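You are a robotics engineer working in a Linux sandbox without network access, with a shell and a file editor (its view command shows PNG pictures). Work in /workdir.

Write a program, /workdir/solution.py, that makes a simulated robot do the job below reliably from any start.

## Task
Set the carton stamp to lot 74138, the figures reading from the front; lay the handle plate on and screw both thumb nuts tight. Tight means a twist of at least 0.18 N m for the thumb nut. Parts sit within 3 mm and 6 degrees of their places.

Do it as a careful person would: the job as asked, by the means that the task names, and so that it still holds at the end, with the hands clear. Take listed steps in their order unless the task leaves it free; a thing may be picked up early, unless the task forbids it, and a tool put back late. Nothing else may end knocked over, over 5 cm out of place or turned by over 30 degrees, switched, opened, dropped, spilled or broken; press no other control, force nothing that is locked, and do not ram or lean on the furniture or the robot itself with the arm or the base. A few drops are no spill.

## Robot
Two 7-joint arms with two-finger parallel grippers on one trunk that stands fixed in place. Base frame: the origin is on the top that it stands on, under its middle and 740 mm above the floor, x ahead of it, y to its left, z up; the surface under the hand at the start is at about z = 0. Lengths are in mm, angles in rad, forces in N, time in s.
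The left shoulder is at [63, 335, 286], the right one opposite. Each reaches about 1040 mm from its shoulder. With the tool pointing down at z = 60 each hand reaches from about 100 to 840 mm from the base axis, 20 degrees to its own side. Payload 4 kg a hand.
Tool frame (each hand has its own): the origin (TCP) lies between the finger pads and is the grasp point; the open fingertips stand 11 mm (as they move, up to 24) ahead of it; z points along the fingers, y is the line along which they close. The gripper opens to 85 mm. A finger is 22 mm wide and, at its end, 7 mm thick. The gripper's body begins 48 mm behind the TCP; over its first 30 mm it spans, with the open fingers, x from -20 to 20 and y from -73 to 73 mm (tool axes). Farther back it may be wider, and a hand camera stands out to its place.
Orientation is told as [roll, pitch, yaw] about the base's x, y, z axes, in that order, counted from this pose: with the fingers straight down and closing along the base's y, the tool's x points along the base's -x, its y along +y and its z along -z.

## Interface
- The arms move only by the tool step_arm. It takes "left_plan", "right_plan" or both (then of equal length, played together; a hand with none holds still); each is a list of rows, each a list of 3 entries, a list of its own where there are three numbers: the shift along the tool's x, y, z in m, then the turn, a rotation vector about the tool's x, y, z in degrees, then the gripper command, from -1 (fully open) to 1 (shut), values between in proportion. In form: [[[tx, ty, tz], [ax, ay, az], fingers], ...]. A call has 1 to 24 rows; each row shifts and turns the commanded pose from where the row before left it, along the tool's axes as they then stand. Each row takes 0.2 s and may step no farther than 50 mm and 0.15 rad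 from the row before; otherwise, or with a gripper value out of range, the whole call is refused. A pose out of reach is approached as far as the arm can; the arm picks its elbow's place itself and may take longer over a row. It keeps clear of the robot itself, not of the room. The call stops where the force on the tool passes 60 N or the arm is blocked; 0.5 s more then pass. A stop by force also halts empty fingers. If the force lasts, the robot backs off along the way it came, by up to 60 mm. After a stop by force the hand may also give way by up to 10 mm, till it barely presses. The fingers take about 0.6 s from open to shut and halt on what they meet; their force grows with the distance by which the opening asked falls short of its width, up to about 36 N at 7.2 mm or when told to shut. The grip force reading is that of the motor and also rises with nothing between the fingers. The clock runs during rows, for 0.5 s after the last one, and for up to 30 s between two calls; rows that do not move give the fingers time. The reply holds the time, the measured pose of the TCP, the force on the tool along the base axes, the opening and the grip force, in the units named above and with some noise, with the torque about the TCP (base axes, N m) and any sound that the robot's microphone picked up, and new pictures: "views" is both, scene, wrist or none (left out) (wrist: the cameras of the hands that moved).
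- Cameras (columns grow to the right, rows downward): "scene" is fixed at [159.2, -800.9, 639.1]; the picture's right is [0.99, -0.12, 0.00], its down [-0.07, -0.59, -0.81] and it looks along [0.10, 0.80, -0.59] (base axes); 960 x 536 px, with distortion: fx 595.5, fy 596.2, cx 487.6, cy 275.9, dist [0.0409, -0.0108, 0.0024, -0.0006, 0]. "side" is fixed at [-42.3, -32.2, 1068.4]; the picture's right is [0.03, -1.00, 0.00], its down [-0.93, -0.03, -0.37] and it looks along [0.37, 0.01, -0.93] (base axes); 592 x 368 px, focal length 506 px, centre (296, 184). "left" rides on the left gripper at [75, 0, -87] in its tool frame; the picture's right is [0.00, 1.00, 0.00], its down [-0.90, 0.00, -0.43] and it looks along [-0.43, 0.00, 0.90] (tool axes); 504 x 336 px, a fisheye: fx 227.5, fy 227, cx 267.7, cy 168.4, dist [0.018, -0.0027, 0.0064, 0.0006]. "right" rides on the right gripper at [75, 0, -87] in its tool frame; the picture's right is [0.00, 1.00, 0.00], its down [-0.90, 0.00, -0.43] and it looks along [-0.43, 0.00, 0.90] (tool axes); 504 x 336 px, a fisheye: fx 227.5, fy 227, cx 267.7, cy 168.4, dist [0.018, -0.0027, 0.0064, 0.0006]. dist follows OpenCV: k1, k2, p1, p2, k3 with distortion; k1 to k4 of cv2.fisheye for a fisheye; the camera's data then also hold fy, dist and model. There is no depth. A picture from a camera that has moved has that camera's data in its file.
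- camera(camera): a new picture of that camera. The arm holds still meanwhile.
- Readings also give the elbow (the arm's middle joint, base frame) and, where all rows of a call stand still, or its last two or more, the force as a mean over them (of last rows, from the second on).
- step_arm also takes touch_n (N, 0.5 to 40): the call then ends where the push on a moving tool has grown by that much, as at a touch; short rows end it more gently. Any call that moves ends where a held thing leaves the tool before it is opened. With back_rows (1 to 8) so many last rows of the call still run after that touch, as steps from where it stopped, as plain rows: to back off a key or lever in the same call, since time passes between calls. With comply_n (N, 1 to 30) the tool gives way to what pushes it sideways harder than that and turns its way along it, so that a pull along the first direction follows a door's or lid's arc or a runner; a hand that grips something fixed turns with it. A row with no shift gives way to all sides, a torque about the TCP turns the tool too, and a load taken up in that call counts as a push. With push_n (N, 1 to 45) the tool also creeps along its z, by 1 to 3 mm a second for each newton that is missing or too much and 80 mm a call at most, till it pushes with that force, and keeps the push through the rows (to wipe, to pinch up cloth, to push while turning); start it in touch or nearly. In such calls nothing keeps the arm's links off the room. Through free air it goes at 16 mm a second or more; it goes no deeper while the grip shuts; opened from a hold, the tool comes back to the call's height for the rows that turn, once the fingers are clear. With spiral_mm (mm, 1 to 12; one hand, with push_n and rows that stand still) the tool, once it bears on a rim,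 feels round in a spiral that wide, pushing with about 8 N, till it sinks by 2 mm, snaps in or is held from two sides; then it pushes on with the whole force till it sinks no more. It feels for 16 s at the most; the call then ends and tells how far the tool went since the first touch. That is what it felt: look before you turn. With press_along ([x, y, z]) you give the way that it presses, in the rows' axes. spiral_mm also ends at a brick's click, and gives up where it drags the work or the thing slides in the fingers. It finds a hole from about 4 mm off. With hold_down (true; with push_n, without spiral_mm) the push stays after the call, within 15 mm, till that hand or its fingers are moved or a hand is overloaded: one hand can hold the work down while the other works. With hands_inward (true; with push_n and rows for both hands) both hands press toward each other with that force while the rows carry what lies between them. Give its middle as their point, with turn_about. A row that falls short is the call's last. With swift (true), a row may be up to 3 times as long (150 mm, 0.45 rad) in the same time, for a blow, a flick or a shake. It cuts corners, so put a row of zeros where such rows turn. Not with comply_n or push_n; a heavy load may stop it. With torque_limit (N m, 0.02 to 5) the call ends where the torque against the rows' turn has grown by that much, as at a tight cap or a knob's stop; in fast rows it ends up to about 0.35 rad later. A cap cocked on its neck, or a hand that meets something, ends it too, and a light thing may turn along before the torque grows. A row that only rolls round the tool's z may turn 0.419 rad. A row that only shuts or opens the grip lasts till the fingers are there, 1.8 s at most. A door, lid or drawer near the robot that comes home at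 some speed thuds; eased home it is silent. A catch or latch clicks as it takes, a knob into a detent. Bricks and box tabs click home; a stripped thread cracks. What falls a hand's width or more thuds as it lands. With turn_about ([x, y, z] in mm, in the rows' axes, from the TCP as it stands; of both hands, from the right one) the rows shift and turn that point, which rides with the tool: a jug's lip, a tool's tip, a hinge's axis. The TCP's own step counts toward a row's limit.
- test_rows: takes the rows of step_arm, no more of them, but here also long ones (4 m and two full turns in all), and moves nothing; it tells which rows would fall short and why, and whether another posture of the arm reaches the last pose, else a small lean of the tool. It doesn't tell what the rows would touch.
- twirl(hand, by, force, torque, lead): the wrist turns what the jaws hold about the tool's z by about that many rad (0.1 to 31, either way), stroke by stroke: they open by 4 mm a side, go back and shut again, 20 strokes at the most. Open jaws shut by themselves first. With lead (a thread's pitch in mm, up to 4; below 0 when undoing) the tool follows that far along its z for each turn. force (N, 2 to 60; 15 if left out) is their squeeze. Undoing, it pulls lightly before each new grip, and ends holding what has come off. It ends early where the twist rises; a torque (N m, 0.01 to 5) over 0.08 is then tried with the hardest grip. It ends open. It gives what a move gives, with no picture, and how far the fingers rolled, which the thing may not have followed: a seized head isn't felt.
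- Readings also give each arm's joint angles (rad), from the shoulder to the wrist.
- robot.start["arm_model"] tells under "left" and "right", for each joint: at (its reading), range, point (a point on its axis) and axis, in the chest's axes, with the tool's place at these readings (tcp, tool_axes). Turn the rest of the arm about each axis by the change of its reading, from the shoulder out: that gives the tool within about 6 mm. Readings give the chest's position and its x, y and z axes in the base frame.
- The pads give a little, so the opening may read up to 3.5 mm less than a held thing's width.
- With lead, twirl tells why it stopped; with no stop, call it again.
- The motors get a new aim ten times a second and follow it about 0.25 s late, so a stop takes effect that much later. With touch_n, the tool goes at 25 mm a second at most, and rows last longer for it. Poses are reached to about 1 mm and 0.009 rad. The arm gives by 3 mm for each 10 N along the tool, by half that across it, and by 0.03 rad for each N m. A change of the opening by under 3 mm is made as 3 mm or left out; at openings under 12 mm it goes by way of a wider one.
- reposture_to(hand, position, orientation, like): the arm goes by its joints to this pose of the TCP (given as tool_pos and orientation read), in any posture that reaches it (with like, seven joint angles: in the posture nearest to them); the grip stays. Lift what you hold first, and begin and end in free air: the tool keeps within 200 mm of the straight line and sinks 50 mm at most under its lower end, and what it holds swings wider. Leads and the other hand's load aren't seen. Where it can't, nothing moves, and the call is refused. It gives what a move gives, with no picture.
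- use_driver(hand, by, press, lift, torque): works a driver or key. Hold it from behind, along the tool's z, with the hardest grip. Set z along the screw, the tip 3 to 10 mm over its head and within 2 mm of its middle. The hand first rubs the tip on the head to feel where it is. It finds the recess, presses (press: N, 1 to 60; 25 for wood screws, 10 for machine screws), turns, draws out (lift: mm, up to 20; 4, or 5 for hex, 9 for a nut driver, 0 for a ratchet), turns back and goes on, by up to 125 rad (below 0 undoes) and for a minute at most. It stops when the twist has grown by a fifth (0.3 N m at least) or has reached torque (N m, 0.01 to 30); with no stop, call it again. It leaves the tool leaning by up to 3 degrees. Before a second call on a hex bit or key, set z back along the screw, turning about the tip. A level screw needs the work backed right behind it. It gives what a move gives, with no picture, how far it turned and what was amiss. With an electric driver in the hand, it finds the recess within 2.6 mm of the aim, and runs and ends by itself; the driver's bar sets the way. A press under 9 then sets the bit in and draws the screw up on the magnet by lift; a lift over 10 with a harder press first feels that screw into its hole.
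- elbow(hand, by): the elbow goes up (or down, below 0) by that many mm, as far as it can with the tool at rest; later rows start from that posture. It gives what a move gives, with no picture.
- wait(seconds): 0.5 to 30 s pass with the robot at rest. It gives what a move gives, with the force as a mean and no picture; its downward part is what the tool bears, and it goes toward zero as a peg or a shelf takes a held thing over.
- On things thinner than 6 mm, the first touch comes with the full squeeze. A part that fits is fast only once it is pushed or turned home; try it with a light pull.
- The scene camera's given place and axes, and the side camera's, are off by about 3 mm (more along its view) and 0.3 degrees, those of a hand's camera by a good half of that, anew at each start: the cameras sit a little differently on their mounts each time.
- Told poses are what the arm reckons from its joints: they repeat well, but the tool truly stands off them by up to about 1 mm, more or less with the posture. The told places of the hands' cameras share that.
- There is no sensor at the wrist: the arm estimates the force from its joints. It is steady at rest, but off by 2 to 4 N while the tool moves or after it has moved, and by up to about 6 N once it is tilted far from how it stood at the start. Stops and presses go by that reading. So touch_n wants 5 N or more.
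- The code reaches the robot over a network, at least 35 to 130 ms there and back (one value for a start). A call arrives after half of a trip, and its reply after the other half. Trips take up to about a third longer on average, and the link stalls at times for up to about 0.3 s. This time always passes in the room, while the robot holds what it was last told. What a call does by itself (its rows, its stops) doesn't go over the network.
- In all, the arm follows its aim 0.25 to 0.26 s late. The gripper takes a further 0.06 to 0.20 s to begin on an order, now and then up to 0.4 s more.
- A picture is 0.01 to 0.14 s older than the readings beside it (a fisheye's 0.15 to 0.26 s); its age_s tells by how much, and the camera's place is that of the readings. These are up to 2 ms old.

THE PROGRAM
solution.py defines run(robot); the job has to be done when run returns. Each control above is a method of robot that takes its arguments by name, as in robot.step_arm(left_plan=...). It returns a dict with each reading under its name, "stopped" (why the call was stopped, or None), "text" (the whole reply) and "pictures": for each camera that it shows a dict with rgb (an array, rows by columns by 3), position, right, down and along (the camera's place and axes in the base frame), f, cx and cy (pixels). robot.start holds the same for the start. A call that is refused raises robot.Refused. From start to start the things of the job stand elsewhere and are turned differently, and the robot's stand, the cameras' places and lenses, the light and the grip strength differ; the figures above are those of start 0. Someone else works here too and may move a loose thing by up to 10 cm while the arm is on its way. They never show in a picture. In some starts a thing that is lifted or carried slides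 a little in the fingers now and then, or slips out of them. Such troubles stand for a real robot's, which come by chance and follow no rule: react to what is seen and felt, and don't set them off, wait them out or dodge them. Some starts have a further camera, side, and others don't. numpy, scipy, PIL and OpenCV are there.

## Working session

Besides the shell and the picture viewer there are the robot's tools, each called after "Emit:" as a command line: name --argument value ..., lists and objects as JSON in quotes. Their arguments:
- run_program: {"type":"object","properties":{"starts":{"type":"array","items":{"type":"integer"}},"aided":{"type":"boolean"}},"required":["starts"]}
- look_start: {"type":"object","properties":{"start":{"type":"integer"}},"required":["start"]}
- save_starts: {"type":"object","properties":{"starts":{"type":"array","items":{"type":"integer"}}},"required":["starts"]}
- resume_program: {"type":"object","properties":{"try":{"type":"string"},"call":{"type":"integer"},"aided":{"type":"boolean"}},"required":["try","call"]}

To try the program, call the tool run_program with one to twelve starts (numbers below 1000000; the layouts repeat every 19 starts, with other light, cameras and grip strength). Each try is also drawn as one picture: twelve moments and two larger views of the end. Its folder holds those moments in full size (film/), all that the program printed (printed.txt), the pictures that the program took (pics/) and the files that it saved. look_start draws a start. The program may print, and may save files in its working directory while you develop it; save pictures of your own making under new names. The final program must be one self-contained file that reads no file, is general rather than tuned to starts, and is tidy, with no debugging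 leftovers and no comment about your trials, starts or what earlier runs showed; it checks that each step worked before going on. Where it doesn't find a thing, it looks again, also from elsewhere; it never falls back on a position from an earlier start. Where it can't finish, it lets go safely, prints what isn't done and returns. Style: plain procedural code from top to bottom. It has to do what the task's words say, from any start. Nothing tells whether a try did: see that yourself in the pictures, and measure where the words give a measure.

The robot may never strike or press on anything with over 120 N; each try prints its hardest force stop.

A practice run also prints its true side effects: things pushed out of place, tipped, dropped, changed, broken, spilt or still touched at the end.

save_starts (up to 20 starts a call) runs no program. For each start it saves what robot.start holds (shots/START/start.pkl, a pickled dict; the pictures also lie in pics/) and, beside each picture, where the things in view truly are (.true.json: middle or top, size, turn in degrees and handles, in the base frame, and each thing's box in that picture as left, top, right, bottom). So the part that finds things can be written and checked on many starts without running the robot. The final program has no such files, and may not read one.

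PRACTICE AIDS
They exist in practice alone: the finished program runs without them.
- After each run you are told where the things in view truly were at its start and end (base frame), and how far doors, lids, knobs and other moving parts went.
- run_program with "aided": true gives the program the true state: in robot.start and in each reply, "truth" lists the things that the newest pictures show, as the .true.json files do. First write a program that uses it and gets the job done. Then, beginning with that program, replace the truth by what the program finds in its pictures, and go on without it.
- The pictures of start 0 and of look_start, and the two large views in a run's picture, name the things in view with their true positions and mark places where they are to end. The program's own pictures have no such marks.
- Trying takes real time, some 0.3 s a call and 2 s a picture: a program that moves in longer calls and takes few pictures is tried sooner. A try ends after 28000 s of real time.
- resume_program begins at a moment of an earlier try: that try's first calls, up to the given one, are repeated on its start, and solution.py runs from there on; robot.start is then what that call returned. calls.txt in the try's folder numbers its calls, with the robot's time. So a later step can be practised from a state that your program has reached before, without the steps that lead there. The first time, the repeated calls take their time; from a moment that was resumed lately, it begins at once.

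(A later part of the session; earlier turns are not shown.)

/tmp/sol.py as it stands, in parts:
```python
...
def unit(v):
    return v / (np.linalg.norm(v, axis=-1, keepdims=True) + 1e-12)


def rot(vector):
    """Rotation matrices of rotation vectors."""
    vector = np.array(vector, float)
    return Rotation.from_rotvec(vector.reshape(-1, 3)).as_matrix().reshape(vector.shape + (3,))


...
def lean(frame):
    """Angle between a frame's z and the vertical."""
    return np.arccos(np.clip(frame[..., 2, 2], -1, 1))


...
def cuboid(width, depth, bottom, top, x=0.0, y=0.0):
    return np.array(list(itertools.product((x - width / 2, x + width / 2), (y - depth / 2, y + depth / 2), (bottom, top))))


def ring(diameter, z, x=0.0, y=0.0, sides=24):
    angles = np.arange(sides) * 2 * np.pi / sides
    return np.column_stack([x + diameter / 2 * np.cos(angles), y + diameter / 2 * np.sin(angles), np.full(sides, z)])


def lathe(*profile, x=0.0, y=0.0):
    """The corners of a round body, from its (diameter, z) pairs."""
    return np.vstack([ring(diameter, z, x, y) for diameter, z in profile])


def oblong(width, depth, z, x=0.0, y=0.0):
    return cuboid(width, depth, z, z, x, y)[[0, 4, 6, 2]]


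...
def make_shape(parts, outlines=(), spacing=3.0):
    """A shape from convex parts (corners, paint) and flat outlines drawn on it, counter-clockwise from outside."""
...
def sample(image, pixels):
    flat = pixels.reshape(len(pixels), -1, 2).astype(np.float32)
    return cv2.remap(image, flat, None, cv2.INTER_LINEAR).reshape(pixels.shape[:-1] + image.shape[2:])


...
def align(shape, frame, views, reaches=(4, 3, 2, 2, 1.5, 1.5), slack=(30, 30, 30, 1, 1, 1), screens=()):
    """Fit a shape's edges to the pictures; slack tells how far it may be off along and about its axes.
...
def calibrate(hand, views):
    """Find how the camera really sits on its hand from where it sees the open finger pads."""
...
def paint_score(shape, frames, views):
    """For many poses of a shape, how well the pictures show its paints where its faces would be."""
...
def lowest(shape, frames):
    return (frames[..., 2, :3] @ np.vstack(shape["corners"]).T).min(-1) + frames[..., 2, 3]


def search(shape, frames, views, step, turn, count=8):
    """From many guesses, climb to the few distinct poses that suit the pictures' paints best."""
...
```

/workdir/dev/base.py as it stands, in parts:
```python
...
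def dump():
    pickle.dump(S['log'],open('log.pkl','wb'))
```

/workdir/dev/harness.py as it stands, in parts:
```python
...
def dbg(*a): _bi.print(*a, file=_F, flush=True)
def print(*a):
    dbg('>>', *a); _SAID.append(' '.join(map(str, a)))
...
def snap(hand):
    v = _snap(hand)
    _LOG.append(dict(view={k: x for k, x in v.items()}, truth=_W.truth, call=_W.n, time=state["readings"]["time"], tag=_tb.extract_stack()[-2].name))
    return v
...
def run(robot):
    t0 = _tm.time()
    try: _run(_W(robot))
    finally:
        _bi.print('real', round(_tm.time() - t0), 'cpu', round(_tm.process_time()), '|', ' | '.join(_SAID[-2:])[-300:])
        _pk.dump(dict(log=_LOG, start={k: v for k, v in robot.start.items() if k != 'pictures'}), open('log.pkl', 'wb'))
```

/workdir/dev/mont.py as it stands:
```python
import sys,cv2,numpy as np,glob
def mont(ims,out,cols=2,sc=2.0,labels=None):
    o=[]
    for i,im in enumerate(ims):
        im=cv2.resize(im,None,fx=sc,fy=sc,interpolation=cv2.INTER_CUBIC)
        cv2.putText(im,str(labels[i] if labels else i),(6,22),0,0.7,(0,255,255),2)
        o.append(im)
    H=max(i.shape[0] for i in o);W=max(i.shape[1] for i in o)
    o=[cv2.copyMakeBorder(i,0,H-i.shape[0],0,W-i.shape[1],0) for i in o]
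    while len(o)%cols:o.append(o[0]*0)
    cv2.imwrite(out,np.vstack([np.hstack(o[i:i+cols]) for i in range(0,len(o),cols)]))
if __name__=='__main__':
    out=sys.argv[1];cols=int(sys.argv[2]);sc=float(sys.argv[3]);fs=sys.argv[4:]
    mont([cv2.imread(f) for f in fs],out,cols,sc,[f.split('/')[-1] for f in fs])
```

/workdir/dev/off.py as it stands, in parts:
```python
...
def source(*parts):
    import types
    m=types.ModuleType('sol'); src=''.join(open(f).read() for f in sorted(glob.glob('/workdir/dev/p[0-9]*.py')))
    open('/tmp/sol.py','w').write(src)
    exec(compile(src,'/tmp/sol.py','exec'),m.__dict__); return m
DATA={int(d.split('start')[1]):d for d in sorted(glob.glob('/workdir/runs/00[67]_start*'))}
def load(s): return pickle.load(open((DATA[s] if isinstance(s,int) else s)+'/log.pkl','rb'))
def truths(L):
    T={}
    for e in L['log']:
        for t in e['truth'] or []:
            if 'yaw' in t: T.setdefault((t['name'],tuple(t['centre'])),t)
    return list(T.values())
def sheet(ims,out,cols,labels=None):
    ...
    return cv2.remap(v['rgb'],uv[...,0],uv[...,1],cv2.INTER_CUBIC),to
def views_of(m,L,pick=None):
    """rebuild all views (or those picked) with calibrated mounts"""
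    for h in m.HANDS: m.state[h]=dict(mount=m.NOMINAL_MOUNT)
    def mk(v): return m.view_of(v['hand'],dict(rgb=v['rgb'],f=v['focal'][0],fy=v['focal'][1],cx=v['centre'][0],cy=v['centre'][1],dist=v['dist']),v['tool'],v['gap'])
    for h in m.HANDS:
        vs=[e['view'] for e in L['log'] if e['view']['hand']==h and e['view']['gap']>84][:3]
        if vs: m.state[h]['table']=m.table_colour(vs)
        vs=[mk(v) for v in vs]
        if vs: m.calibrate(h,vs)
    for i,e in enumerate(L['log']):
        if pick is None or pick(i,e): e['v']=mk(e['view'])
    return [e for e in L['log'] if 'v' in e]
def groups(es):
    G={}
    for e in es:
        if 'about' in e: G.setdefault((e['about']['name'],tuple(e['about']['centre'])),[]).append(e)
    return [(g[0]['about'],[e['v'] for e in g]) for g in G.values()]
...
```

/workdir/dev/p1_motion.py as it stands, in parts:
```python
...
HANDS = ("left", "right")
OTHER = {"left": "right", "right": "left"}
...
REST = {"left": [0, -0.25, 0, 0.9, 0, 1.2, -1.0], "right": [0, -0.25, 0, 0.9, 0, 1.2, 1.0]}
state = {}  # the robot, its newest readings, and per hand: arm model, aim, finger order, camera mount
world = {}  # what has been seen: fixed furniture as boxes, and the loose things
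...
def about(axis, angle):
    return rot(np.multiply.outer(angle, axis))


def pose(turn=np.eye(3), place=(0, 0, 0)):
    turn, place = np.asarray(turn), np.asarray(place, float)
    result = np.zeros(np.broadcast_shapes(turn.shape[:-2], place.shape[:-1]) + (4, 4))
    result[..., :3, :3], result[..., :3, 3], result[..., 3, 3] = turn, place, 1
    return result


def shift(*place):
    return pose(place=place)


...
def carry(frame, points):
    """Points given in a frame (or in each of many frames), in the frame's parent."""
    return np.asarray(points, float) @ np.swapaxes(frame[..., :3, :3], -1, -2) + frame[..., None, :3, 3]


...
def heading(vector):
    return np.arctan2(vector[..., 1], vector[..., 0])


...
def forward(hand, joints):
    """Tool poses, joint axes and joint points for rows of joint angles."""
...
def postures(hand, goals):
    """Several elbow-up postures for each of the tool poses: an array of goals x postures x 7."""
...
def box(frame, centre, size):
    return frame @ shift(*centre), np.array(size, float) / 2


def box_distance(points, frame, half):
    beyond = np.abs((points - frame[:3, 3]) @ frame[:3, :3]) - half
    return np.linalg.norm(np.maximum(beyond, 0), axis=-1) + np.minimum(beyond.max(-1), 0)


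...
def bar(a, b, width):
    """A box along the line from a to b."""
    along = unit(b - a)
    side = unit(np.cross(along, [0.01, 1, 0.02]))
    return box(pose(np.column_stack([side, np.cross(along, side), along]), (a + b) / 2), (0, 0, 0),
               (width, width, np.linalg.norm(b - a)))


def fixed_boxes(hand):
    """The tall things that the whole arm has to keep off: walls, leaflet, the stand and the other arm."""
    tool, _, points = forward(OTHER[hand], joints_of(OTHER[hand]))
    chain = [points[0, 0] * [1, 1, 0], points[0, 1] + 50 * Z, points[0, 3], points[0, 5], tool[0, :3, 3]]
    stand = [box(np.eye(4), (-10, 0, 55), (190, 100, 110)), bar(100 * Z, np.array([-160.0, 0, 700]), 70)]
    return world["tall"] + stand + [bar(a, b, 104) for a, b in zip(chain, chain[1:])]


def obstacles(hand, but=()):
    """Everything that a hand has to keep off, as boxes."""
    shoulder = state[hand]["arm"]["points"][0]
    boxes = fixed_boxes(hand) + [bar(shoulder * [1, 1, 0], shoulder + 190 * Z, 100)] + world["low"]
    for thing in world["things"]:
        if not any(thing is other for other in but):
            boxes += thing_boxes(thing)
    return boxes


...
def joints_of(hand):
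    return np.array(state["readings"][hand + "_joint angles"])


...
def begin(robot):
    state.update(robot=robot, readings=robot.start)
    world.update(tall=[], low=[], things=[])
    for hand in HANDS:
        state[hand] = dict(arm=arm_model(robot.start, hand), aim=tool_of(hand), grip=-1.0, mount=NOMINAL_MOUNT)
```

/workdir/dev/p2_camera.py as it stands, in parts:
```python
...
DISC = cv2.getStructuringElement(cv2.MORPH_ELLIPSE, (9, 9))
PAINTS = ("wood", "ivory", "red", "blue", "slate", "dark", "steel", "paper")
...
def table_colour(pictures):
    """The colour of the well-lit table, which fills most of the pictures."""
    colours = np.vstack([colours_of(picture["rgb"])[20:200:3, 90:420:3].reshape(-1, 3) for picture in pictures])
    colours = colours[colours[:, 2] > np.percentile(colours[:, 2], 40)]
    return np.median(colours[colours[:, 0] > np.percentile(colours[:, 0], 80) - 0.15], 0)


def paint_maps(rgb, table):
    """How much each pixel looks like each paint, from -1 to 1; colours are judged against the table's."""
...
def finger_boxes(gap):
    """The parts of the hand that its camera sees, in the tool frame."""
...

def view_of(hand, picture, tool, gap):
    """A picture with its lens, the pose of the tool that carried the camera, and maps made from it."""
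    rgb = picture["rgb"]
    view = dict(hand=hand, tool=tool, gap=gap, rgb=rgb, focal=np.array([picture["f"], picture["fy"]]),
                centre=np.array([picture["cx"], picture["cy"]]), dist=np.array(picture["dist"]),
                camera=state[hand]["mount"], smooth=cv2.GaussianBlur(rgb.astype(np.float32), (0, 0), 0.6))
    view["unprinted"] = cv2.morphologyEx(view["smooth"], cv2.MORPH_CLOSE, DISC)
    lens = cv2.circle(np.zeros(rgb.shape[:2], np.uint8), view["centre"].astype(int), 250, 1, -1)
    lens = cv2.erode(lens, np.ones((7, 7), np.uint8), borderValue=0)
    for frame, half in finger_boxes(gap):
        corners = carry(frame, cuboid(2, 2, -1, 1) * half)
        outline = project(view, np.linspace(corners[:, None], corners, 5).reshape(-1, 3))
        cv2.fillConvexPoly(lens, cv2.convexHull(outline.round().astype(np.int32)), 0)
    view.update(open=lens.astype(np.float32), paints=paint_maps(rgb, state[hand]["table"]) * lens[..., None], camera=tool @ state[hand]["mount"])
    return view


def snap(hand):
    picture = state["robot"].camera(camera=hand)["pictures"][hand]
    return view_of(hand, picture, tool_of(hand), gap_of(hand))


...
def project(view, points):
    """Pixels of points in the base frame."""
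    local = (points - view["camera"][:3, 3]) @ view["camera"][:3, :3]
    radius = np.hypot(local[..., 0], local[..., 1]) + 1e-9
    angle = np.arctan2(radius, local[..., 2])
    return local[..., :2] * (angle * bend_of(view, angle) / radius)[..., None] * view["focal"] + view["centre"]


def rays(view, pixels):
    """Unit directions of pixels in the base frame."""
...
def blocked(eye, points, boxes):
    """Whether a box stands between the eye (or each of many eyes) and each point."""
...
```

View /workdir/v1.png

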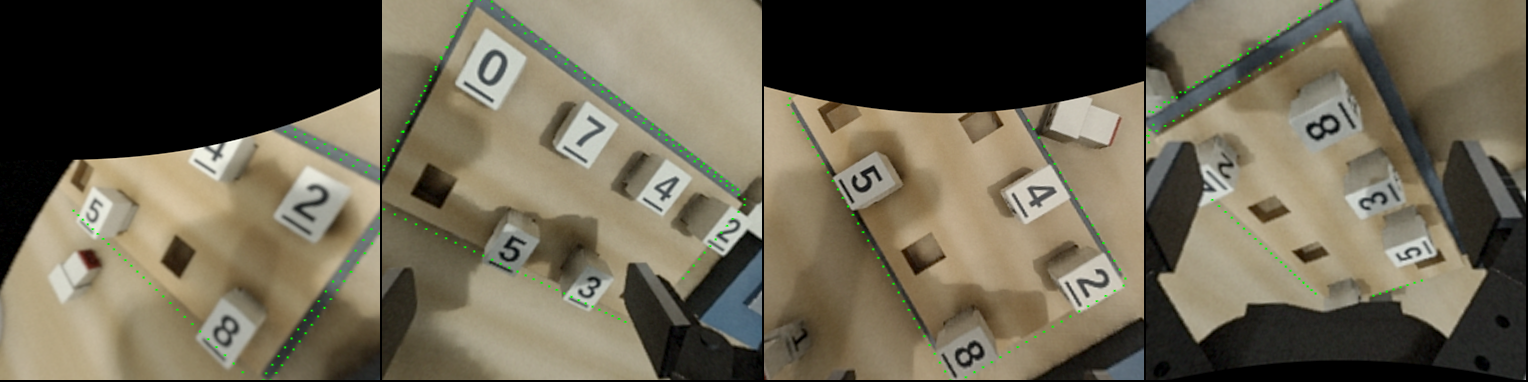

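```bash
cd /workdir; python - <<'E'
s=open('dev/p2_camera.py').read()
a=s.index('def view_of'); b=s.index('def snap')
s=s[:a]+'''def uncovered(view, boxes):
    """A mask of the pixels that look at the table past all of the boxes."""
    height, width = view["rgb"].shape[:2]
    eye = view["camera"][:3, 3]
    ways = rays(view, np.dstack(np.meshgrid(np.arange(1, width, 3.0), np.arange(1, height, 3.0))))
    ends = eye + ways * (eye[2] / np.maximum(-ways[..., 2:], 0.1))
    return cv2.resize((~blocked(eye, ends, boxes)).astype(np.float32), (width, height))


def view_of(hand, picture, tool, gap):
    """A picture with its lens, the pose of the tool that carried the camera, and maps made from it."""
    rgb = picture["rgb"]
    view = dict(hand=hand, tool=tool, gap=gap, rgb=rgb, focal=np.array([picture["f"], picture["fy"]]),
                centre=np.array([picture["cx"], picture["cy"]]), dist=np.array(picture["dist"]),
                camera=tool @ state[hand]["mount"], smooth=cv2.GaussianBlur(rgb.astype(np.float32), (0, 0), 0.6))
    view["unprinted"] = cv2.morphologyEx(view["smooth"], cv2.MORPH_CLOSE, DISC)
    lens = cv2.circle(np.zeros(rgb.shape[:2], np.float32), view["centre"].astype(int), 250, 1, -1)
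    lens *= uncovered(view, [(tool @ frame, half) for frame, half in finger_boxes(gap)])
    view["open"] = cv2.erode(lens, np.ones((5, 5), np.uint8), borderValue=0)
    view["known"] = view["open"] * uncovered(view, stand_boxes() + arm_boxes("left")[:-1] + arm_boxes("right")[:-1])
    view["paints"] = paint_maps(rgb, state[hand]["table"]) * view["known"][..., None]
    return screened(view)


def screened(view):
    """Blank out the walls and the leaflet, which are as pale as the types."""
    free = uncovered(view, world["tall"])
    view.update(known=view["known"] * free, paints=view["paints"] * free[..., None])
    return view


'''+s[b:]
open('dev/p2_camera.py','w').write(s)
s=open('dev/p1_motion.py').read()
a=s.index('def fixed_boxes'); b=s.index('def obstacles')
s=s[:a]+'''def stand_boxes():
    return [box(np.eye(4), (-10, 0, 55), (190, 100, 110)), bar(100 * Z, np.array([-160.0, 0, 700]), 70)]


def arm_boxes(hand):
    """The column, upper arm, forearm and hand of an arm as it stands."""
    tool, _, points = forward(hand, joints_of(hand))
    chain = [points[0, 0] * [1, 1, 0], points[0, 1] + 50 * Z, points[0, 3], points[0, 5], tool[0, :3, 3]]
    return [bar(a, b, 104) for a, b in zip(chain, chain[1:])]


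def fixed_boxes(hand):
    """The tall things that the whole arm has to keep off: walls, leaflet, the stand and the other arm."""
    return world["tall"] + stand_boxes() + arm_boxes(OTHER[hand])


'''+s[b:]
open('dev/p1_motion.py','w').write(s)
s=open('dev/harness.py').read()
s=s.replace("view={k: x for k, x in v.items()}","view={k: v[k] for k in ('hand','tool','gap','rgb','focal','centre','dist','camera')}, joints={h: joints_of(h) for h in HANDS}")
s=s.replace("start={k: v for k, v in robot.start.items() if k != 'pictures'}","start={k: v for k, v in robot.start.items() if k != 'pictures'}, pictures={h: p for h, p in robot.start.get('pictures', {}).items() if h in HANDS}")
open('dev/harness.py','w').write(s)
s=open('dev/off.py').read()
a=s.index('def views_of'); b=s.index('def groups')
s=s[:a]+'''class Fake:
    def __init__(s,start): s.start=start
def mkview(m,e):
    v=e['view']; J=e.get('joints')
    if J is None:
        P=m.postures(v['hand'],v['tool'][None])[0]
        J={v['hand']:P[np.abs(P[:2,[2,4]]).sum(1).argmin()],m.OTHER[v['hand']]:np.array(m.REST[m.OTHER[v['hand']]])}
    for h in J: m.state['readings'][h+'_joint angles']=J[h]
    return m.view_of(v['hand'],dict(rgb=v['rgb'],f=v['focal'][0],fy=v['focal'][1],cx=v['centre'][0],cy=v['centre'][1],dist=v['dist']),v['tool'],v['gap'])
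def views_of(m,L,pick=None):
    """rebuild all views (or those picked) with calibrated mounts"""
    m.begin(Fake(dict(L['start'])))
    for h in m.HANDS:
        es=[e for e in L['log'] if e['view']['hand']==h and e['view']['gap']>84][:3]
        if es:
            m.state[h]['table']=m.table_colour([e['view'] for e in es])
            m.calibrate(h,[mkview(m,e) for e in es])
    for i,e in enumerate(L['log']):
        if pick is None or pick(i,e): e['v']=mkview(m,e)
    return [e for e in L['log'] if 'v' in e]
'''+s[b:]
open('dev/off.py','w').write(s)
E
cat > dev/p4_things.py <<'E'
# ---------------------------------------------------------------- the things of the job

SLOT_PITCH, STUD_SPAN, HOLDER_TOP, STUD_TOP = 21.0, 80.0, 28.0, 69.0
LEAFLET_SLOPE = pose(about(X, np.radians(60.5)))
SHAPES = dict(
    type=dict(make_shape([(cuboid(19.3, 25.7, 1.8, 19.4), "ivory"), (cuboid(15.2, 19.6, -17.6, 1.8), "ivory"),
                          (cuboid(14.2, 18.2, -19.4, -17.6), "red")]), printed=True),
    nut=make_shape([(lathe((27.8, -3.5), (27.8, 7.5)), "dark"), (lathe((19, -7.5), (19, -3.5)), "dark")],
                   [ring(8, 7.5, sides=12), ring(8, -7.5, sides=12)[::-1]]),
    plate=make_shape([(cuboid(192, 26.2, -32, -24.3), "steel"), (lathe((21, -24.3), (17.5, -10)), "red"),
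                      (lathe((17.5, -10), (17.5, -5), (30, 10), (32, 17), (30.4, 24), (22, 30), (10, 32)), "red")],
                     [ring(8.2, z, x, sides=12)[::way] for x in (-STUD_SPAN, STUD_SPAN) for z, way in ((-24.3, 1), (-32, -1))], 4),
    holder=make_shape([(cuboid(192, 36.2, -5, 0), "steel")], [oblong(16.5, 20.4, 0, SLOT_PITCH * i) for i in range(-2, 3)]),
    cradle=make_shape([(cuboid(236, 96, 0, 23), "blue")], spacing=6),
    board=make_shape([(cuboid(210, 150, 0, 8), "slate")], spacing=6),
    rack=make_shape([(cuboid(210, 130, 0, 8), "slate"), (cuboid(192, 112, 8, 22), "wood")], spacing=6),
    leaflet=make_shape([(carry(LEAFLET_SLOPE, cuboid(420, 305, -1, 0, y=152.5)), "paper")], spacing=12))
LEVEL = (20, 20, 1, 1e-3, 1e-3, 0.3)
CELL = 3.0
FLOOR = np.dstack(np.meshgrid(np.arange(0, 850, CELL), np.arange(-800, 800, CELL), indexing="ij"))


def floor_map(views, z):
    """The paints on a level plane, averaged over the views with the nearer ones counting more, and where they are known."""
    points, total, weight = np.dstack([FLOOR, np.full(FLOOR.shape[:2], z)]), 0, 0
    for view in views:
        pixels = project(view, points)
        nearness = (400 / np.linalg.norm(points - view["camera"][:3, 3], axis=2))[..., None] ** 4
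        total = total + nearness * sample(view["paints"], pixels)
        weight = weight + nearness * sample(view["known"], pixels)[..., None]
    return dict(zip(PAINTS, np.moveaxis(total / (weight + 0.03), 2, 0).astype(np.float32)), known=weight[..., 0] > 0.02)


def matches(paint, size, band, count, hollow=False):
    """The places and turns at which a map best shows an oblong (or its rim alone) against its surroundings."""
    reach = int((np.hypot(*size) / 2 + band) / CELL) + 1
    offsets = np.dstack(np.meshgrid(*[np.arange(-reach, reach + 1) * CELL] * 2, [0], indexing="ij"))
    yaws, responses = np.linspace(-np.pi, 0, 48 if size[0] > 60 else 4, endpoint=False), []
    for yaw in yaws:
        beyond = (np.abs(offsets @ about(Z, yaw))[..., :2] - np.array(size) / 2).max(2)
        inner, outer = (beyond <= 0) & (beyond > -band), (beyond > 0) & (beyond < band)
        outer |= hollow & (beyond <= -band) & (beyond > -2 * band)
        responses.append(cv2.filter2D(paint, -1, inner / inner.sum() - outer / outer.sum()) / 2)
    best, turn = np.max(responses, 0), np.argmax(responses, 0)
    peaks = np.argwhere(best == ndimage.maximum_filter(best, 7))
    peaks = peaks[np.argsort(-best[tuple(peaks.T)])[:count]]
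    return [(best[i, j], pose(about(Z, yaws[turn[i, j]]), (*FLOOR[i, j], 0))) for i, j in peaks]


def find_furniture(kind, views, guesses):
    """The best of several guesses at a big thing on the table, fitted to the views; None if none fits."""
    fits = [(*align(SHAPES[kind], frame, views, (6, 5, 4, 3, 2, 2, 1.5), LEVEL), match) for match, frame in guesses]
    frame, quality, match = max(fits, key=lambda fit: fit[1] + fit[2])
    dbg(kind, frame[:3, 3], np.degrees(heading(frame[:3, 0])).round(1), np.array([quality, match]), np.array([f[1] + f[2] for f in fits]))
    return frame if quality > 0.15 and match > 0.15 else None


def walls(floor):
    """Walls are taken to stand where the table ends, ahead and to the left."""
    wood, boxes = ndimage.binary_opening(floor["wood"] > 0.2, np.ones((5, 5))), []
    for axis in (0, 1):
        end = FLOOR[..., axis].mean(1 - axis)[np.flatnonzero(wood.sum(1 - axis) * CELL > 90)].max()
        boxes.append(box(np.eye(4), np.eye(3)[axis] * (end + 50) + 500 * Z, 3000 - 2900 * np.eye(3)[axis]))
    return boxes


def footprint(boxes, margin):
    """The cells of the floor map that lie under or near the boxes."""
    points = np.dstack([FLOOR, np.zeros(FLOOR.shape[:2])])
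    return np.any([box_distance(points + frame[2, 3] * Z, frame, half) < margin for frame, half in boxes], 0)


def map_furniture(views):
    """Find the cradle, the rack, the parts board and the leaflet."""
    world["cradle"] = find_furniture("cradle", views, matches(floor_map(views, 23)["blue"], (236, 96), 20, 2))
    floor = floor_map(views, 8)
    world["board"] = find_furniture("board", views, matches(floor["slate"] * (floor["blue"] < 0.8), (210, 150), 20, 4))
    world["rack"] = find_furniture("rack", views, matches(-floor["wood"], (210, 130), 9, 4, hollow=True))
    edges = [(match, frame @ pose(about(Z, np.pi * (frame[0, 1] < 0))) @ shift(0, -50, 0))
             for match, frame in matches(floor["paper"], (420, 100), 20, 6)]
    world["leaflet"] = find_furniture("leaflet", views, edges)


E
cat > /tmp/t.py <<'E'
import sys,time; sys.path.insert(0,'dev')
from off import *
m=source(); m.dbg=lambda *a:print('  ',*a)
ims=[]
for s in DATA:
    L=load(s); es=views_of(m,L,lambda i,e:i<5); vs=[e['v'] for e in es]; T={t['name']:t for t in truths(L)}
    t0=time.time()
    print(s,[(T[n]['centre'][:2],T[n]['yaw']) for n in('setting cradle','stamp parts board','type rack','stamp leaflet') if n in T])
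    m.map_furniture(vs); f=m.floor_map(vs,0); print('   walls',[b[0][i,3]-50-T['setting cradle']['centre'][i] for i,b in enumerate(m.walls(f))],round(time.time()-t0,1))
    ims.append(128+127*np.dstack([f['wood'],f['paper'],f['slate']])[::-1,::-1])
sheet(ims[:9],'v1.png',3,list(DATA))
E
python /tmp/t.py
```

```text
0 [([348.0, -20.0], -90.0), ([342.0, -274.0], -95.0), ([333.0, 235.0], -78.0), ([575.0, -35.0], -85.0)]
   cradle [344.18 -20.26   0.06] -90.1 [0.46 0.58] [1.04 0.56]
   board [ 340.96 -274.42   -0.29] -94.5 [0.63 0.75] [1.38 0.78 0.71 0.74]
   rack [331.77 234.82   0.17] -78.0 [0.65 0.43] [1.08 0.87 0.69 0.68]
   leaflet [481.19 -45.05   0.28] -84.5 [0.62 0.47] [1.09 0.46 0.68 0.52 0.36 0.35]
   walls [np.float64(402.0), np.float64(600.0)] 2.7
2 [([248.0, -20.0], -90.0), ([266.0, -276.0], -97.0), ([233.0, 235.0], -90.0), ([486.0, 85.0], -91.0)]
   cradle [246.89 -20.13  -0.44] -90.1 [0.69 0.74] [1.43 0.83]
   board [ 264.69 -275.69   -0.21] -97.1 [0.63 0.75] [1.39 0.77 0.78 0.75]
   rack [232.15 235.81   0.11] -90.0 [0.52 0.42] [0.93 0.67 0.46 0.72]
   leaflet [388.78  87.15   1.07] -91.1 [0.65 0.46] [1.1  0.6  0.35 0.72 0.65 0.35]
   walls [np.float64(400.0), np.float64(588.0)] 2.7
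1 [([298.0, -70.0], -90.0), ([293.0, -323.0], -102.0), ([283.0, 185.0], -90.0), ([509.0, -136.0], -89.0)]
   cradle [297.87 -68.71   0.27] -90.3 [0.66 0.7 ] [1.37 0.9 ]
   board [ 291.29 -322.44   -0.09] -101.7 [0.57 0.72] [1.29 0.92 0.83 0.78]
   rack [284.49 185.29  -0.23] -90.1 [0.7 0.4] [1.1  0.86 0.65 0.48]
   leaflet [ 413.49 -137.64    1.08] -89.3 [0.72 0.48] [1.2  0.66 0.35 0.33 0.69 0.51]
   walls [np.float64(401.0), np.float64(614.0)] 2.6
10 [([248.0, -170.0], -90.0), ([229.0, -420.0], -86.0), ([233.0, 85.0], -90.0), ([507.0, -166.0], -94.0)]
   cradle [ 247.08 -169.28   -0.13] -90.1 [0.8  0.75] [1.55 0.54]
   board [ 227.87 -419.04   -0.12] -86.0 [0.68 0.75] [1.44 0.91 0.87 0.81]
   rack [232.37  84.62   0.34] -90.2 [0.67 0.48] [1.15 0.89 0.76 0.72]
   leaflet [ 410.72 -159.45    0.45] -94.1 [0.7  0.49] [1.19 0.41 0.68 0.34 0.54 0.52]
   walls [np.float64(397.0), np.float64(612.0)] 2.8
11 [([298.0, 30.0], -90.0), ([288.0, -225.0], -90.0), ([283.0, 285.0], -90.0), ([551.0, 111.0], -91.0)]
   cradle [296.74  31.6    0.37] -89.9 [0.52 0.53] [1.05 0.54]
   board [ 287.24 -223.89   -0.35] -90.0 [0.58 0.71] [1.29 0.8  0.72 0.67]
   rack [282.9  282.77  -0.03] -89.5 [0.57 0.35] [0.92 0.73 0.54 0.73]
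   leaflet [455.37 112.88   0.64] -90.9 [0.45 0.42] [0.88 0.51 0.42 0.42 0.54 0.39]
   walls [np.float64(401.0), np.float64(544.0)] 2.8
12 [([248.0, -20.0], -90.0), ([241.0, -305.0], -95.0), ([233.0, 235.0], -90.0), ([479.0, 88.0], -82.0)]
   cradle [247.36 -19.65   0.66] -89.9 [0.71 0.64] [1.35 0.54]
   board [ 240.2  -304.39   -0.15] -94.7 [0.53 0.76] [1.29 0.74 0.76 0.61]
   rack [231.79 234.57   0.13] -90.2 [0.7  0.41] [1.12 0.51 0.64 0.85]
   leaflet [382.64  73.32   0.86] -81.9 [0.58 0.47] [1.04 0.63 0.78 0.65 0.78 0.69]
   walls [np.float64(397.0), np.float64(585.0)] 2.7
14 [([348.0, -120.0], -90.0), ([342.0, -417.0], -98.0), ([333.0, 135.0], -90.0), ([588.0, -7.0], -82.0)]
   cradle [ 347.77 -118.59   -0.13] -90.4 [0.53 0.53] [1.06 0.53]
   board [ 341.29 -415.59   -0.99] -98.1 [0.6  0.74] [1.35 0.73 0.7  0.73]
   rack [333.45 134.11  -0.12] -90.1 [0.73 0.48] [1.21 0.87 0.66 0.9 ]
   leaflet [494.06 -20.49   1.19] -81.8 [0.62 0.45] [1.07 0.39 0.37 0.61 0.74 0.3 ]
   walls [np.float64(402.0), np.float64(613.0)] 2.7
15 [([248.0, -170.0], -90.0), ([259.0, -446.0], -99.0), ([233.0, 85.0], -90.0), ([468.0, -62.0], -87.0)]
   cradle [ 248.62 -170.68   -0.4 ] -90.3 [0.81 0.69] [1.5 0.6]
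   board [ 258.28 -447.21   -0.51] -98.8 [0.67 0.82] [1.49 0.81 0.72 0.81]
   rack [233.72  84.26   0.31] -89.7 [0.56 0.38] [0.94 0.68 0.82 0.66]
   leaflet [372.24 -67.44   0.69] -87.3 [0.62 0.48] [1.09 0.42 0.62 0.34 0.33 0.75]
   walls [np.float64(400.0), np.float64(615.0)] 3.0
3 [([298.0, -70.0], -90.0), ([300.0, -347.0], -96.0), ([283.0, 185.0], -90.0), ([509.0, -99.0], -87.0)]
   cradle [296.96 -69.33  -0.13] -90.1 [0.58 0.67] [1.25 0.83]
   board [ 298.65 -347.13   -0.58] -96.0 [0.63 0.8 ] [1.43 0.78 0.72 0.7 ]
   rack [283.72 184.66  -0.19] -90.1 [0.66 0.44] [1.1  0.85 0.58 0.78]
   leaflet [ 413.6  -104.22    0.35] -86.7 [0.64 0.46] [1.1  0.57 0.57 0.34 0.34 0.31]
   walls [np.float64(401.0), np.float64(611.0)] 3.0
4 [([248.0, -20.0], -90.0), ([248.0, -313.0], -88.0), ([233.0, 235.0], -90.0), ([496.0, -85.0], -97.0)]
   cradle [246.52 -18.6    0.34] -90.0 [0.62 0.77] [1.39 0.6 ]
   board [ 247.   -311.71   -0.11] -88.1 [0.58 0.83] [1.41 0.81 0.73 0.77]
   rack [233.63 235.57   0.18] -89.9 [0.59 0.43] [1.01 0.54 0.65 0.77]
   leaflet [399.8  -74.49   1.09] -96.9 [0.47 0.47] [0.94 0.51 0.37 0.37 0.41 0.35]
   walls [np.float64(403.0), np.float64(588.0)] 2.7
5 [([298.0, -70.0], -90.0), ([287.0, -310.0], -90.0), ([283.0, 185.0], -90.0), ([513.0, 61.0], -95.0)]
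   cradle [296.49 -68.06  -0.37] -90.0 [0.61 0.73] [1.35 0.82]
   board [ 286.19 -308.78   -0.73] -90.0 [0.57 0.72] [1.3  0.82 0.75 0.71]
   rack [281.33 186.86  -0.33] -89.8 [0.65 0.34] [0.99 0.49 0.51 0.69]
   leaflet [415.38  70.34  -0.06] -95.0 [0.59 0.43] [1.03 0.61 0.65 0.73 0.36 0.72]
   walls [np.float64(398.0), np.float64(617.0)] 3.0
6 [([348.0, -70.0], -90.0), ([338.0, -321.0], -91.0), ([333.0, 185.0], -90.0), ([589.0, -54.0], -85.0)]
   cradle [347.78 -66.8   -0.18] -90.2 [0.68 0.49] [1.17 0.53]
   board [ 336.09 -319.57   -0.5 ] -91.2 [0.68 0.84] [1.51 0.98 0.86 0.85]
   rack [332.75 187.07  -0.12] -90.0 [0.72 0.47] [1.19 0.93 0.83 0.95]
   leaflet [494.38 -62.32   0.6 ] -84.6 [0.75 0.41] [1.16 0.36 0.39 0.79 0.73 0.46]
   walls [np.float64(399.0), np.float64(614.0)] 2.7
7 [([348.0, 30.0], -90.0), ([371.0, -255.0], -89.0), ([333.0, 285.0], -90.0), ([581.0, 33.0], -85.0)]
   cradle [343.99  31.58   0.58] -89.7 [0.47 0.5 ] [0.97 0.5 ]
   board [ 369.81 -253.64   -0.05] -89.0 [0.62 0.77] [1.39 0.81 0.72 0.61]
   rack [334.17 284.69   0.01] -90.5 [0.75 0.5 ] [1.25 0.9  0.96 0.6 ]
   leaflet [487.33  23.75   1.48] -85.3 [0.57 0.48] [1.05 0.72 0.65 0.87 0.78 0.34]
   walls [np.float64(405.0), np.float64(553.0)] 3.0
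9 [([298.0, -20.0], -90.0), ([307.0, -311.0], -85.0), ([282.0, 236.0], -88.0), ([550.0, -96.0], -81.0)]
   cradle [296.58 -17.92   0.11] -89.9 [0.52 0.71] [1.23 0.79]
   board [ 305.69 -307.56    0.01] -85.3 [0.5  0.81] [1.31 0.69 0.69 0.73]
   rack [280.93 235.53   0.08] -88.2 [0.64 0.39] [1.03 0.62 0.7  0.83]
   leaflet [ 455.71 -111.95    0.19] -80.7 [0.55 0.42] [0.97 0.55 0.36 0.44 0.37 0.35]
   walls [np.float64(401.0), np.float64(594.0)] 2.9
```

View /workdir/v1.png

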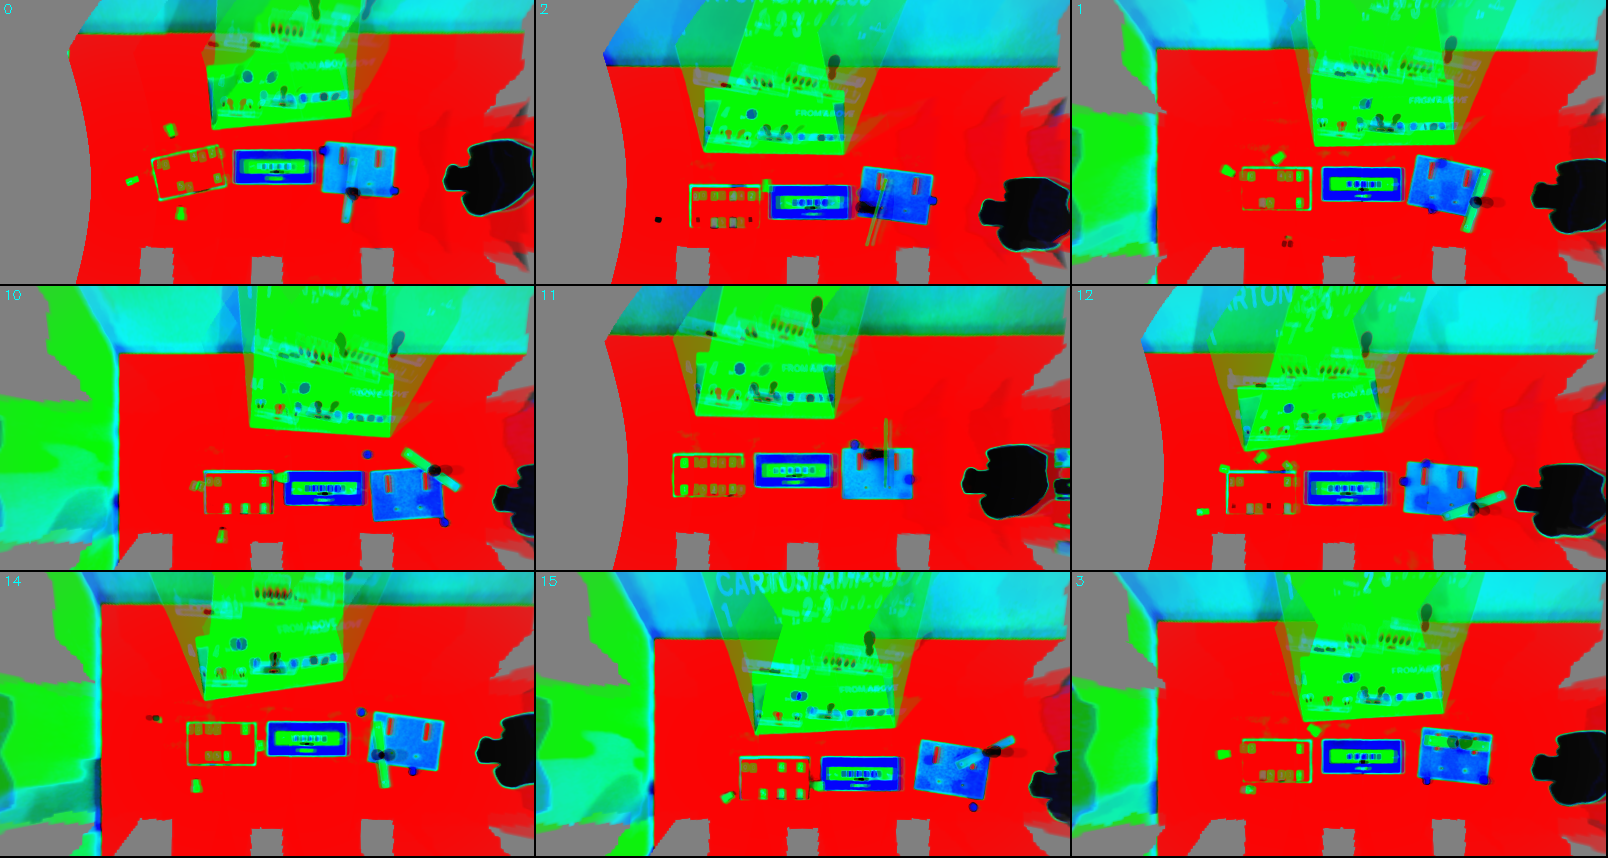

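```bash
cd /workdir; cat >> dev/p4_things.py <<'E'
def thing_boxes(thing):
    frame = thing["frame"]
    if thing["kind"] == "nut":
        return [box(frame @ pose(about(Z, i * np.pi / 3)), (0, 0, 0), (25, 14, 15)) for i in range(3)]
    return [box(frame, (corners.max(0) + corners.min(0)) / 2, np.ptp(corners, axis=0)) for corners in SHAPES[thing["kind"]]["corners"]]


def guessed_turns(kind):
    """Ways in which a loose thing may stand, lie or lean."""
    tilts, yaws = dict(type=((0, 40, 90, 135, 180), 18), nut=((0, 20, 45, 90, 180), 8), plate=((0, 90), 24))[kind]
    turns = [about(Z, 2 * np.pi * i / yaws) @ about(axis, np.radians(tilt)) for tilt in tilts for i in range(yaws)
             for axis in ((X, Y) if kind == "type" and tilt % 180 else (X,))
             if tilt % 180 or (i < yaws / 2 and kind != "nut") or i == 0]
    return np.array(turns)


def levelled(frame):
    """The pose with its most nearly upright axis set upright, and the slack that keeps it so."""
    axis = np.abs(frame[2, :3]).argmax()
    up = frame[:3, axis] * np.sign(frame[2, axis])
    turn = rot(unit(np.cross(up, Z)) * np.arccos(min(up[2], 1)))
    return pose(turn @ frame[:3, :3], frame[:3, 3]), np.r_[20, 20, 20, np.where(np.arange(3) == axis, 0.5, 1e-3)]


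def locate(kind, place, views, but=()):
    """The pose of a loose thing near a place, and how well the views agree with it."""
    shape, screens = SHAPES[kind], world["low"] + [b for thing in world["things"] if not any(thing is other for other in but) for b in thing_boxes(thing)]
    frames = pose(guessed_turns(kind)[:, None], place + np.vstack([np.zeros(3), cuboid(12, 12, -6, 6)])).reshape(-1, 4, 4)
    frames[:, 2, 3] -= np.minimum(lowest(shape, frames), 0)
    fits = []
    for guess in search(shape, frames, views, 3, 0.07 if kind == "plate" else 0.15):
        frame, quality = align(shape, guess, views, (5, 4, 3, 2, 2, 1.5), screens=screens)
        fits.append((frame, quality, 0.0))
        for start in (guess, frame):
            level, slack = levelled(start)
            fits.append((*align(shape, level, views, (4, 3, 2, 2, 1.5), slack, screens), 0.03))
    frames, quality, bonus = (np.array(column) for column in zip(*fits))
    paint = paint_score(shape, frames, views)
    best = np.argmax(quality + bonus + 0.3 * paint + 0.04 * np.minimum(lowest(shape, frames) + 2, 0))
    return frames[best], quality[best], paint[best]


def face_picture(view, frame, centre, right, up, size):
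    """A square-on picture of a face of a type, two pixels to the mm."""
    across, down = np.meshgrid(*[np.arange(-side, side + 1) / 2 for side in size])
    points = centre + across[..., None] * right - down[..., None] * up
    return sample(view["smooth"], project(view, carry(frame, points)))[..., 0]


E
cat > /tmp/t.py <<'E'
import sys,time; sys.path.insert(0,'dev')
from off import *
m=source(); m.dbg=lambda *a:None
rng=np.random.default_rng(1); R=[]; boards=[]; G={}
for s in list(DATA)[int(sys.argv[1])::2]:
    L=load(s); es=views_of(m,L); vs=[e['v'] for e in es[:5]]
    m.map_furniture(vs); W=m.world
    W['tall']=[m.box(W['leaflet']@m.LEAFLET_SLOPE,(0,152,-20),(426,312,44))]
    W['low']=[m.box(W['rack'],(0,0,11),(192,112,22)),m.box(W['cradle'],(0,0,11),(236,96,23)),m.box(W['board'],(0,0,4),(210,150,8))]
    g=np.meshgrid(np.arange(-110,110,.5),np.arange(80,-80,-.5)); P=m.carry(W['board'],np.dstack([g[0],g[1],g[0]*0+18]))
    boards+=[m.sample(v['smooth'],m.project(v,P)) for v in vs[3:4]]
    for t,vs in groups(es):
        kind={'f':'type','h':'plate'}.get(t['name'][0],'nut' if 'nut' in t['name'] else None)
        if not kind: continue
        vs=[m.screened(v) for v in vs]; t0=time.time()
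        F,q,p=m.locate(kind,np.array(t['centre'])+rng.normal(size=3)*4,vs)
        err=F[:3,3]-t['centre']; tl=np.degrees(m.lean(F)); R.append((s,kind,t,F,q,p))
        dy=(np.degrees(m.heading(F[:3,0]))-t['yaw']+90)%180-90
        if np.abs(err).max()>1.9 or abs(tl-t['tilt'])>4 or (kind!='nut' and t['tilt']==0 and abs(dy)>2): print(s,t['name'],t['tilt'],f"{tl:.0f} dy{dy:.0f}",err,f"q{q:.2f} p{p:.2f} n{len(vs)} {time.time()-t0:.1f}s")
        if kind=='type' and t['tilt']==0:
            F=m.pose(m.about(m.Z,np.radians(t['yaw']+dy)),F[:3,3]); n=t['name'].split()[1]
            for v in vs:
                G.setdefault(n,[]).append(m.face_picture(v,F,19.4*m.Z,m.X,m.Y,(20,26)))
                if m.unit(v['camera'][:3,3]-F[:3,3])@-F[:3,1]>.3: G.setdefault(n+'f',[]).append(m.face_picture(v,F,np.array([0,-12.85,10.6]),m.X,m.Z,(20,18)))
    for n,(x,y) in dict(zero=(-75,35),two=(75,35),five=(-25,-35)).items():
        F=W['rack']@m.shift(x,y,30.6)
        for e in es[5:]:
            v=e['v']; uv=m.project(v,F[:3,3][None])
            if np.linalg.norm(v['camera'][:3,3]-F[:3,3])<200 and m.sample(v['open'],uv)[0]>.9 and m.unit(v['camera'][:3,3]-F[:3,3])[2]>.8:
                F2,q=m.align(m.SHAPES['type'],F,[v],slack=(2,2,.3,.001,.001,.01)); G.setdefault(n,[]).append(m.face_picture(v,F2,19.4*m.Z,m.X,m.Y,(20,26)))
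pickle.dump((R,boards,G),open(f'/tmp/r{sys.argv[1]}.pkl','wb'))
E
python /tmp/t.py 0 > /tmp/o0 2>&1 & python /tmp/t.py 1 > /tmp/o1 2>&1; wait; cat /tmp/o0 /tmp/o1
cat > /tmp/u.py <<'E'
import sys; sys.path.insert(0,'dev')
from off import *
R=[];B=[];G={}
for i in(0,1):
    r,b,g=pickle.load(open(f'/tmp/r{i}.pkl','rb'));R+=r;B+=b
    for k in g: G.setdefault(k,[]).extend(g[k])
for kind in('type','nut','plate'):
    x=[r for r in R if r[1]==kind]; print(kind,len(x),'err',np.median([r[3][:3,3]-r[2]['centre'] for r in x],0),'q',np.percentile([r[4] for r in x],[0,10,50]),'p',np.percentile([r[5] for r in x],[0,10,50]))
ims=[cv2.resize(np.median([x/np.percentile(x,85)*230 for x in G[k]],0),None,fx=4,fy=4,interpolation=cv2.INTER_CUBIC) for k in sorted(G)]
for i in ims:
    h,w=i.shape; i[h//2%40::40,::4]=0; i[::4,w//2%40::40]=0
sheet(ims,'v1.png',9,[f'{k} {len(G[k])}' for k in sorted(G)]); b=np.median(B,0); b[::20,::3]=0;b[::3,::20]=0; sheet([b],'v2.png',1)
E
python /tmp/u.py; python dev/mont.py 2>/dev/null; python -c "
import cv2,numpy as np
a=cv2.imread('/workdir/v1.png');b=cv2.imread('/workdir/v2.png');b=cv2.copyMakeBorder(b,0,0,0,a.shape[1]-b.shape[1],0);cv2.imwrite('/workdir/v1.png',np.vstack([a,b]))"
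```

```text
0 thumb nut 46 0 dy86 [ 2.55 -1.47 -5.72] q0.25 p0.86 n3 0.6s
0 figure eight type 0 0 dy0 [ 1.96 -0.06 -0.05] q0.55 p0.33 n2 0.6s
11 figure eight type 0 3 dy1 [ 1.92  0.92 -4.2 ] q0.48 p0.28 n2 0.5s
11 figure four type 0 0 dy-1 [-1.95  0.77  0.81] q0.41 p0.25 n2 0.5s
11 figure three type 0 2 dy-0 [-0.45 -0.31 -2.54] q0.48 p0.28 n2 0.5s
11 figure seven type 0 0 dy-0 [-2.22 -0.02 -2.66] q0.41 p0.34 n2 0.5s
3 thumb nut 42 0 dy-50 [-0.17 -0.86 -3.34] q0.29 p0.87 n3 0.6s
5 thumb nut 0 0 dy-8 [-1.96 -2.08 -5.22] q0.27 p0.71 n3 0.6s
2 thumb nut 0 0 dy73 [-10.25  -3.73  -2.28] q0.21 p0.62 n3 0.5s
2 figure seven type 0 0 dy-0 [-0.71 -0.59 -2.05] q0.52 p0.31 n2 0.5s
12 thumb nut 48 0 dy68 [ 0.01  1.89 -2.45] q0.28 p0.89 n3 0.6s
15 thumb nut 0 180 dy-65 [-1.17  0.14  2.45] q0.31 p0.79 n3 0.5s
4 thumb nut 0 52 dy-1 [ 0.24  2.82 -1.97] q0.29 p0.82 n3 0.7s
4 figure three type 90 90 dy22 [0.24 1.63 2.21] q0.30 p0.52 n3 0.8s
4 figure four type 0 6 dy-2 [-2.13 -1.54 -2.66] q0.47 p0.32 n2 0.6s
4 figure seven type 0 0 dy-0 [ 3.08 -1.   -2.81] q0.44 p0.31 n2 0.5s
6 thumb nut 0 180 dy-9 [-0.31  0.43  3.57] q0.42 p1.05 n3 0.6s
6 thumb nut 0 180 dy7 [-0.63  3.82 -7.12] q0.27 p1.13 n3 0.6s
9 thumb nut 0 0 dy-69 [-1.34 -1.16 -5.85] q0.24 p0.90 n3 0.6s
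9 figure eight type 0 0 dy1 [ 0.27 -0.47 -3.43] q0.33 p0.34 n2 0.6s
9 figure seven type 81 90 dy-4 [1.83 0.7  1.95] q0.31 p0.50 n3 0.9s
type 68 err [-0.02  0.06 -0.35] q [0.26 0.32 0.41] p [-0.04  0.26  0.34]
nut 28 err [-0.14  0.15 -0.4 ] q [0.21 0.26 0.55] p [0.51 0.7  0.86]
plate 14 err [-0.14  0.27 -0.41] q [0.48 0.49 0.56] p [0.09 0.22 0.54]
```

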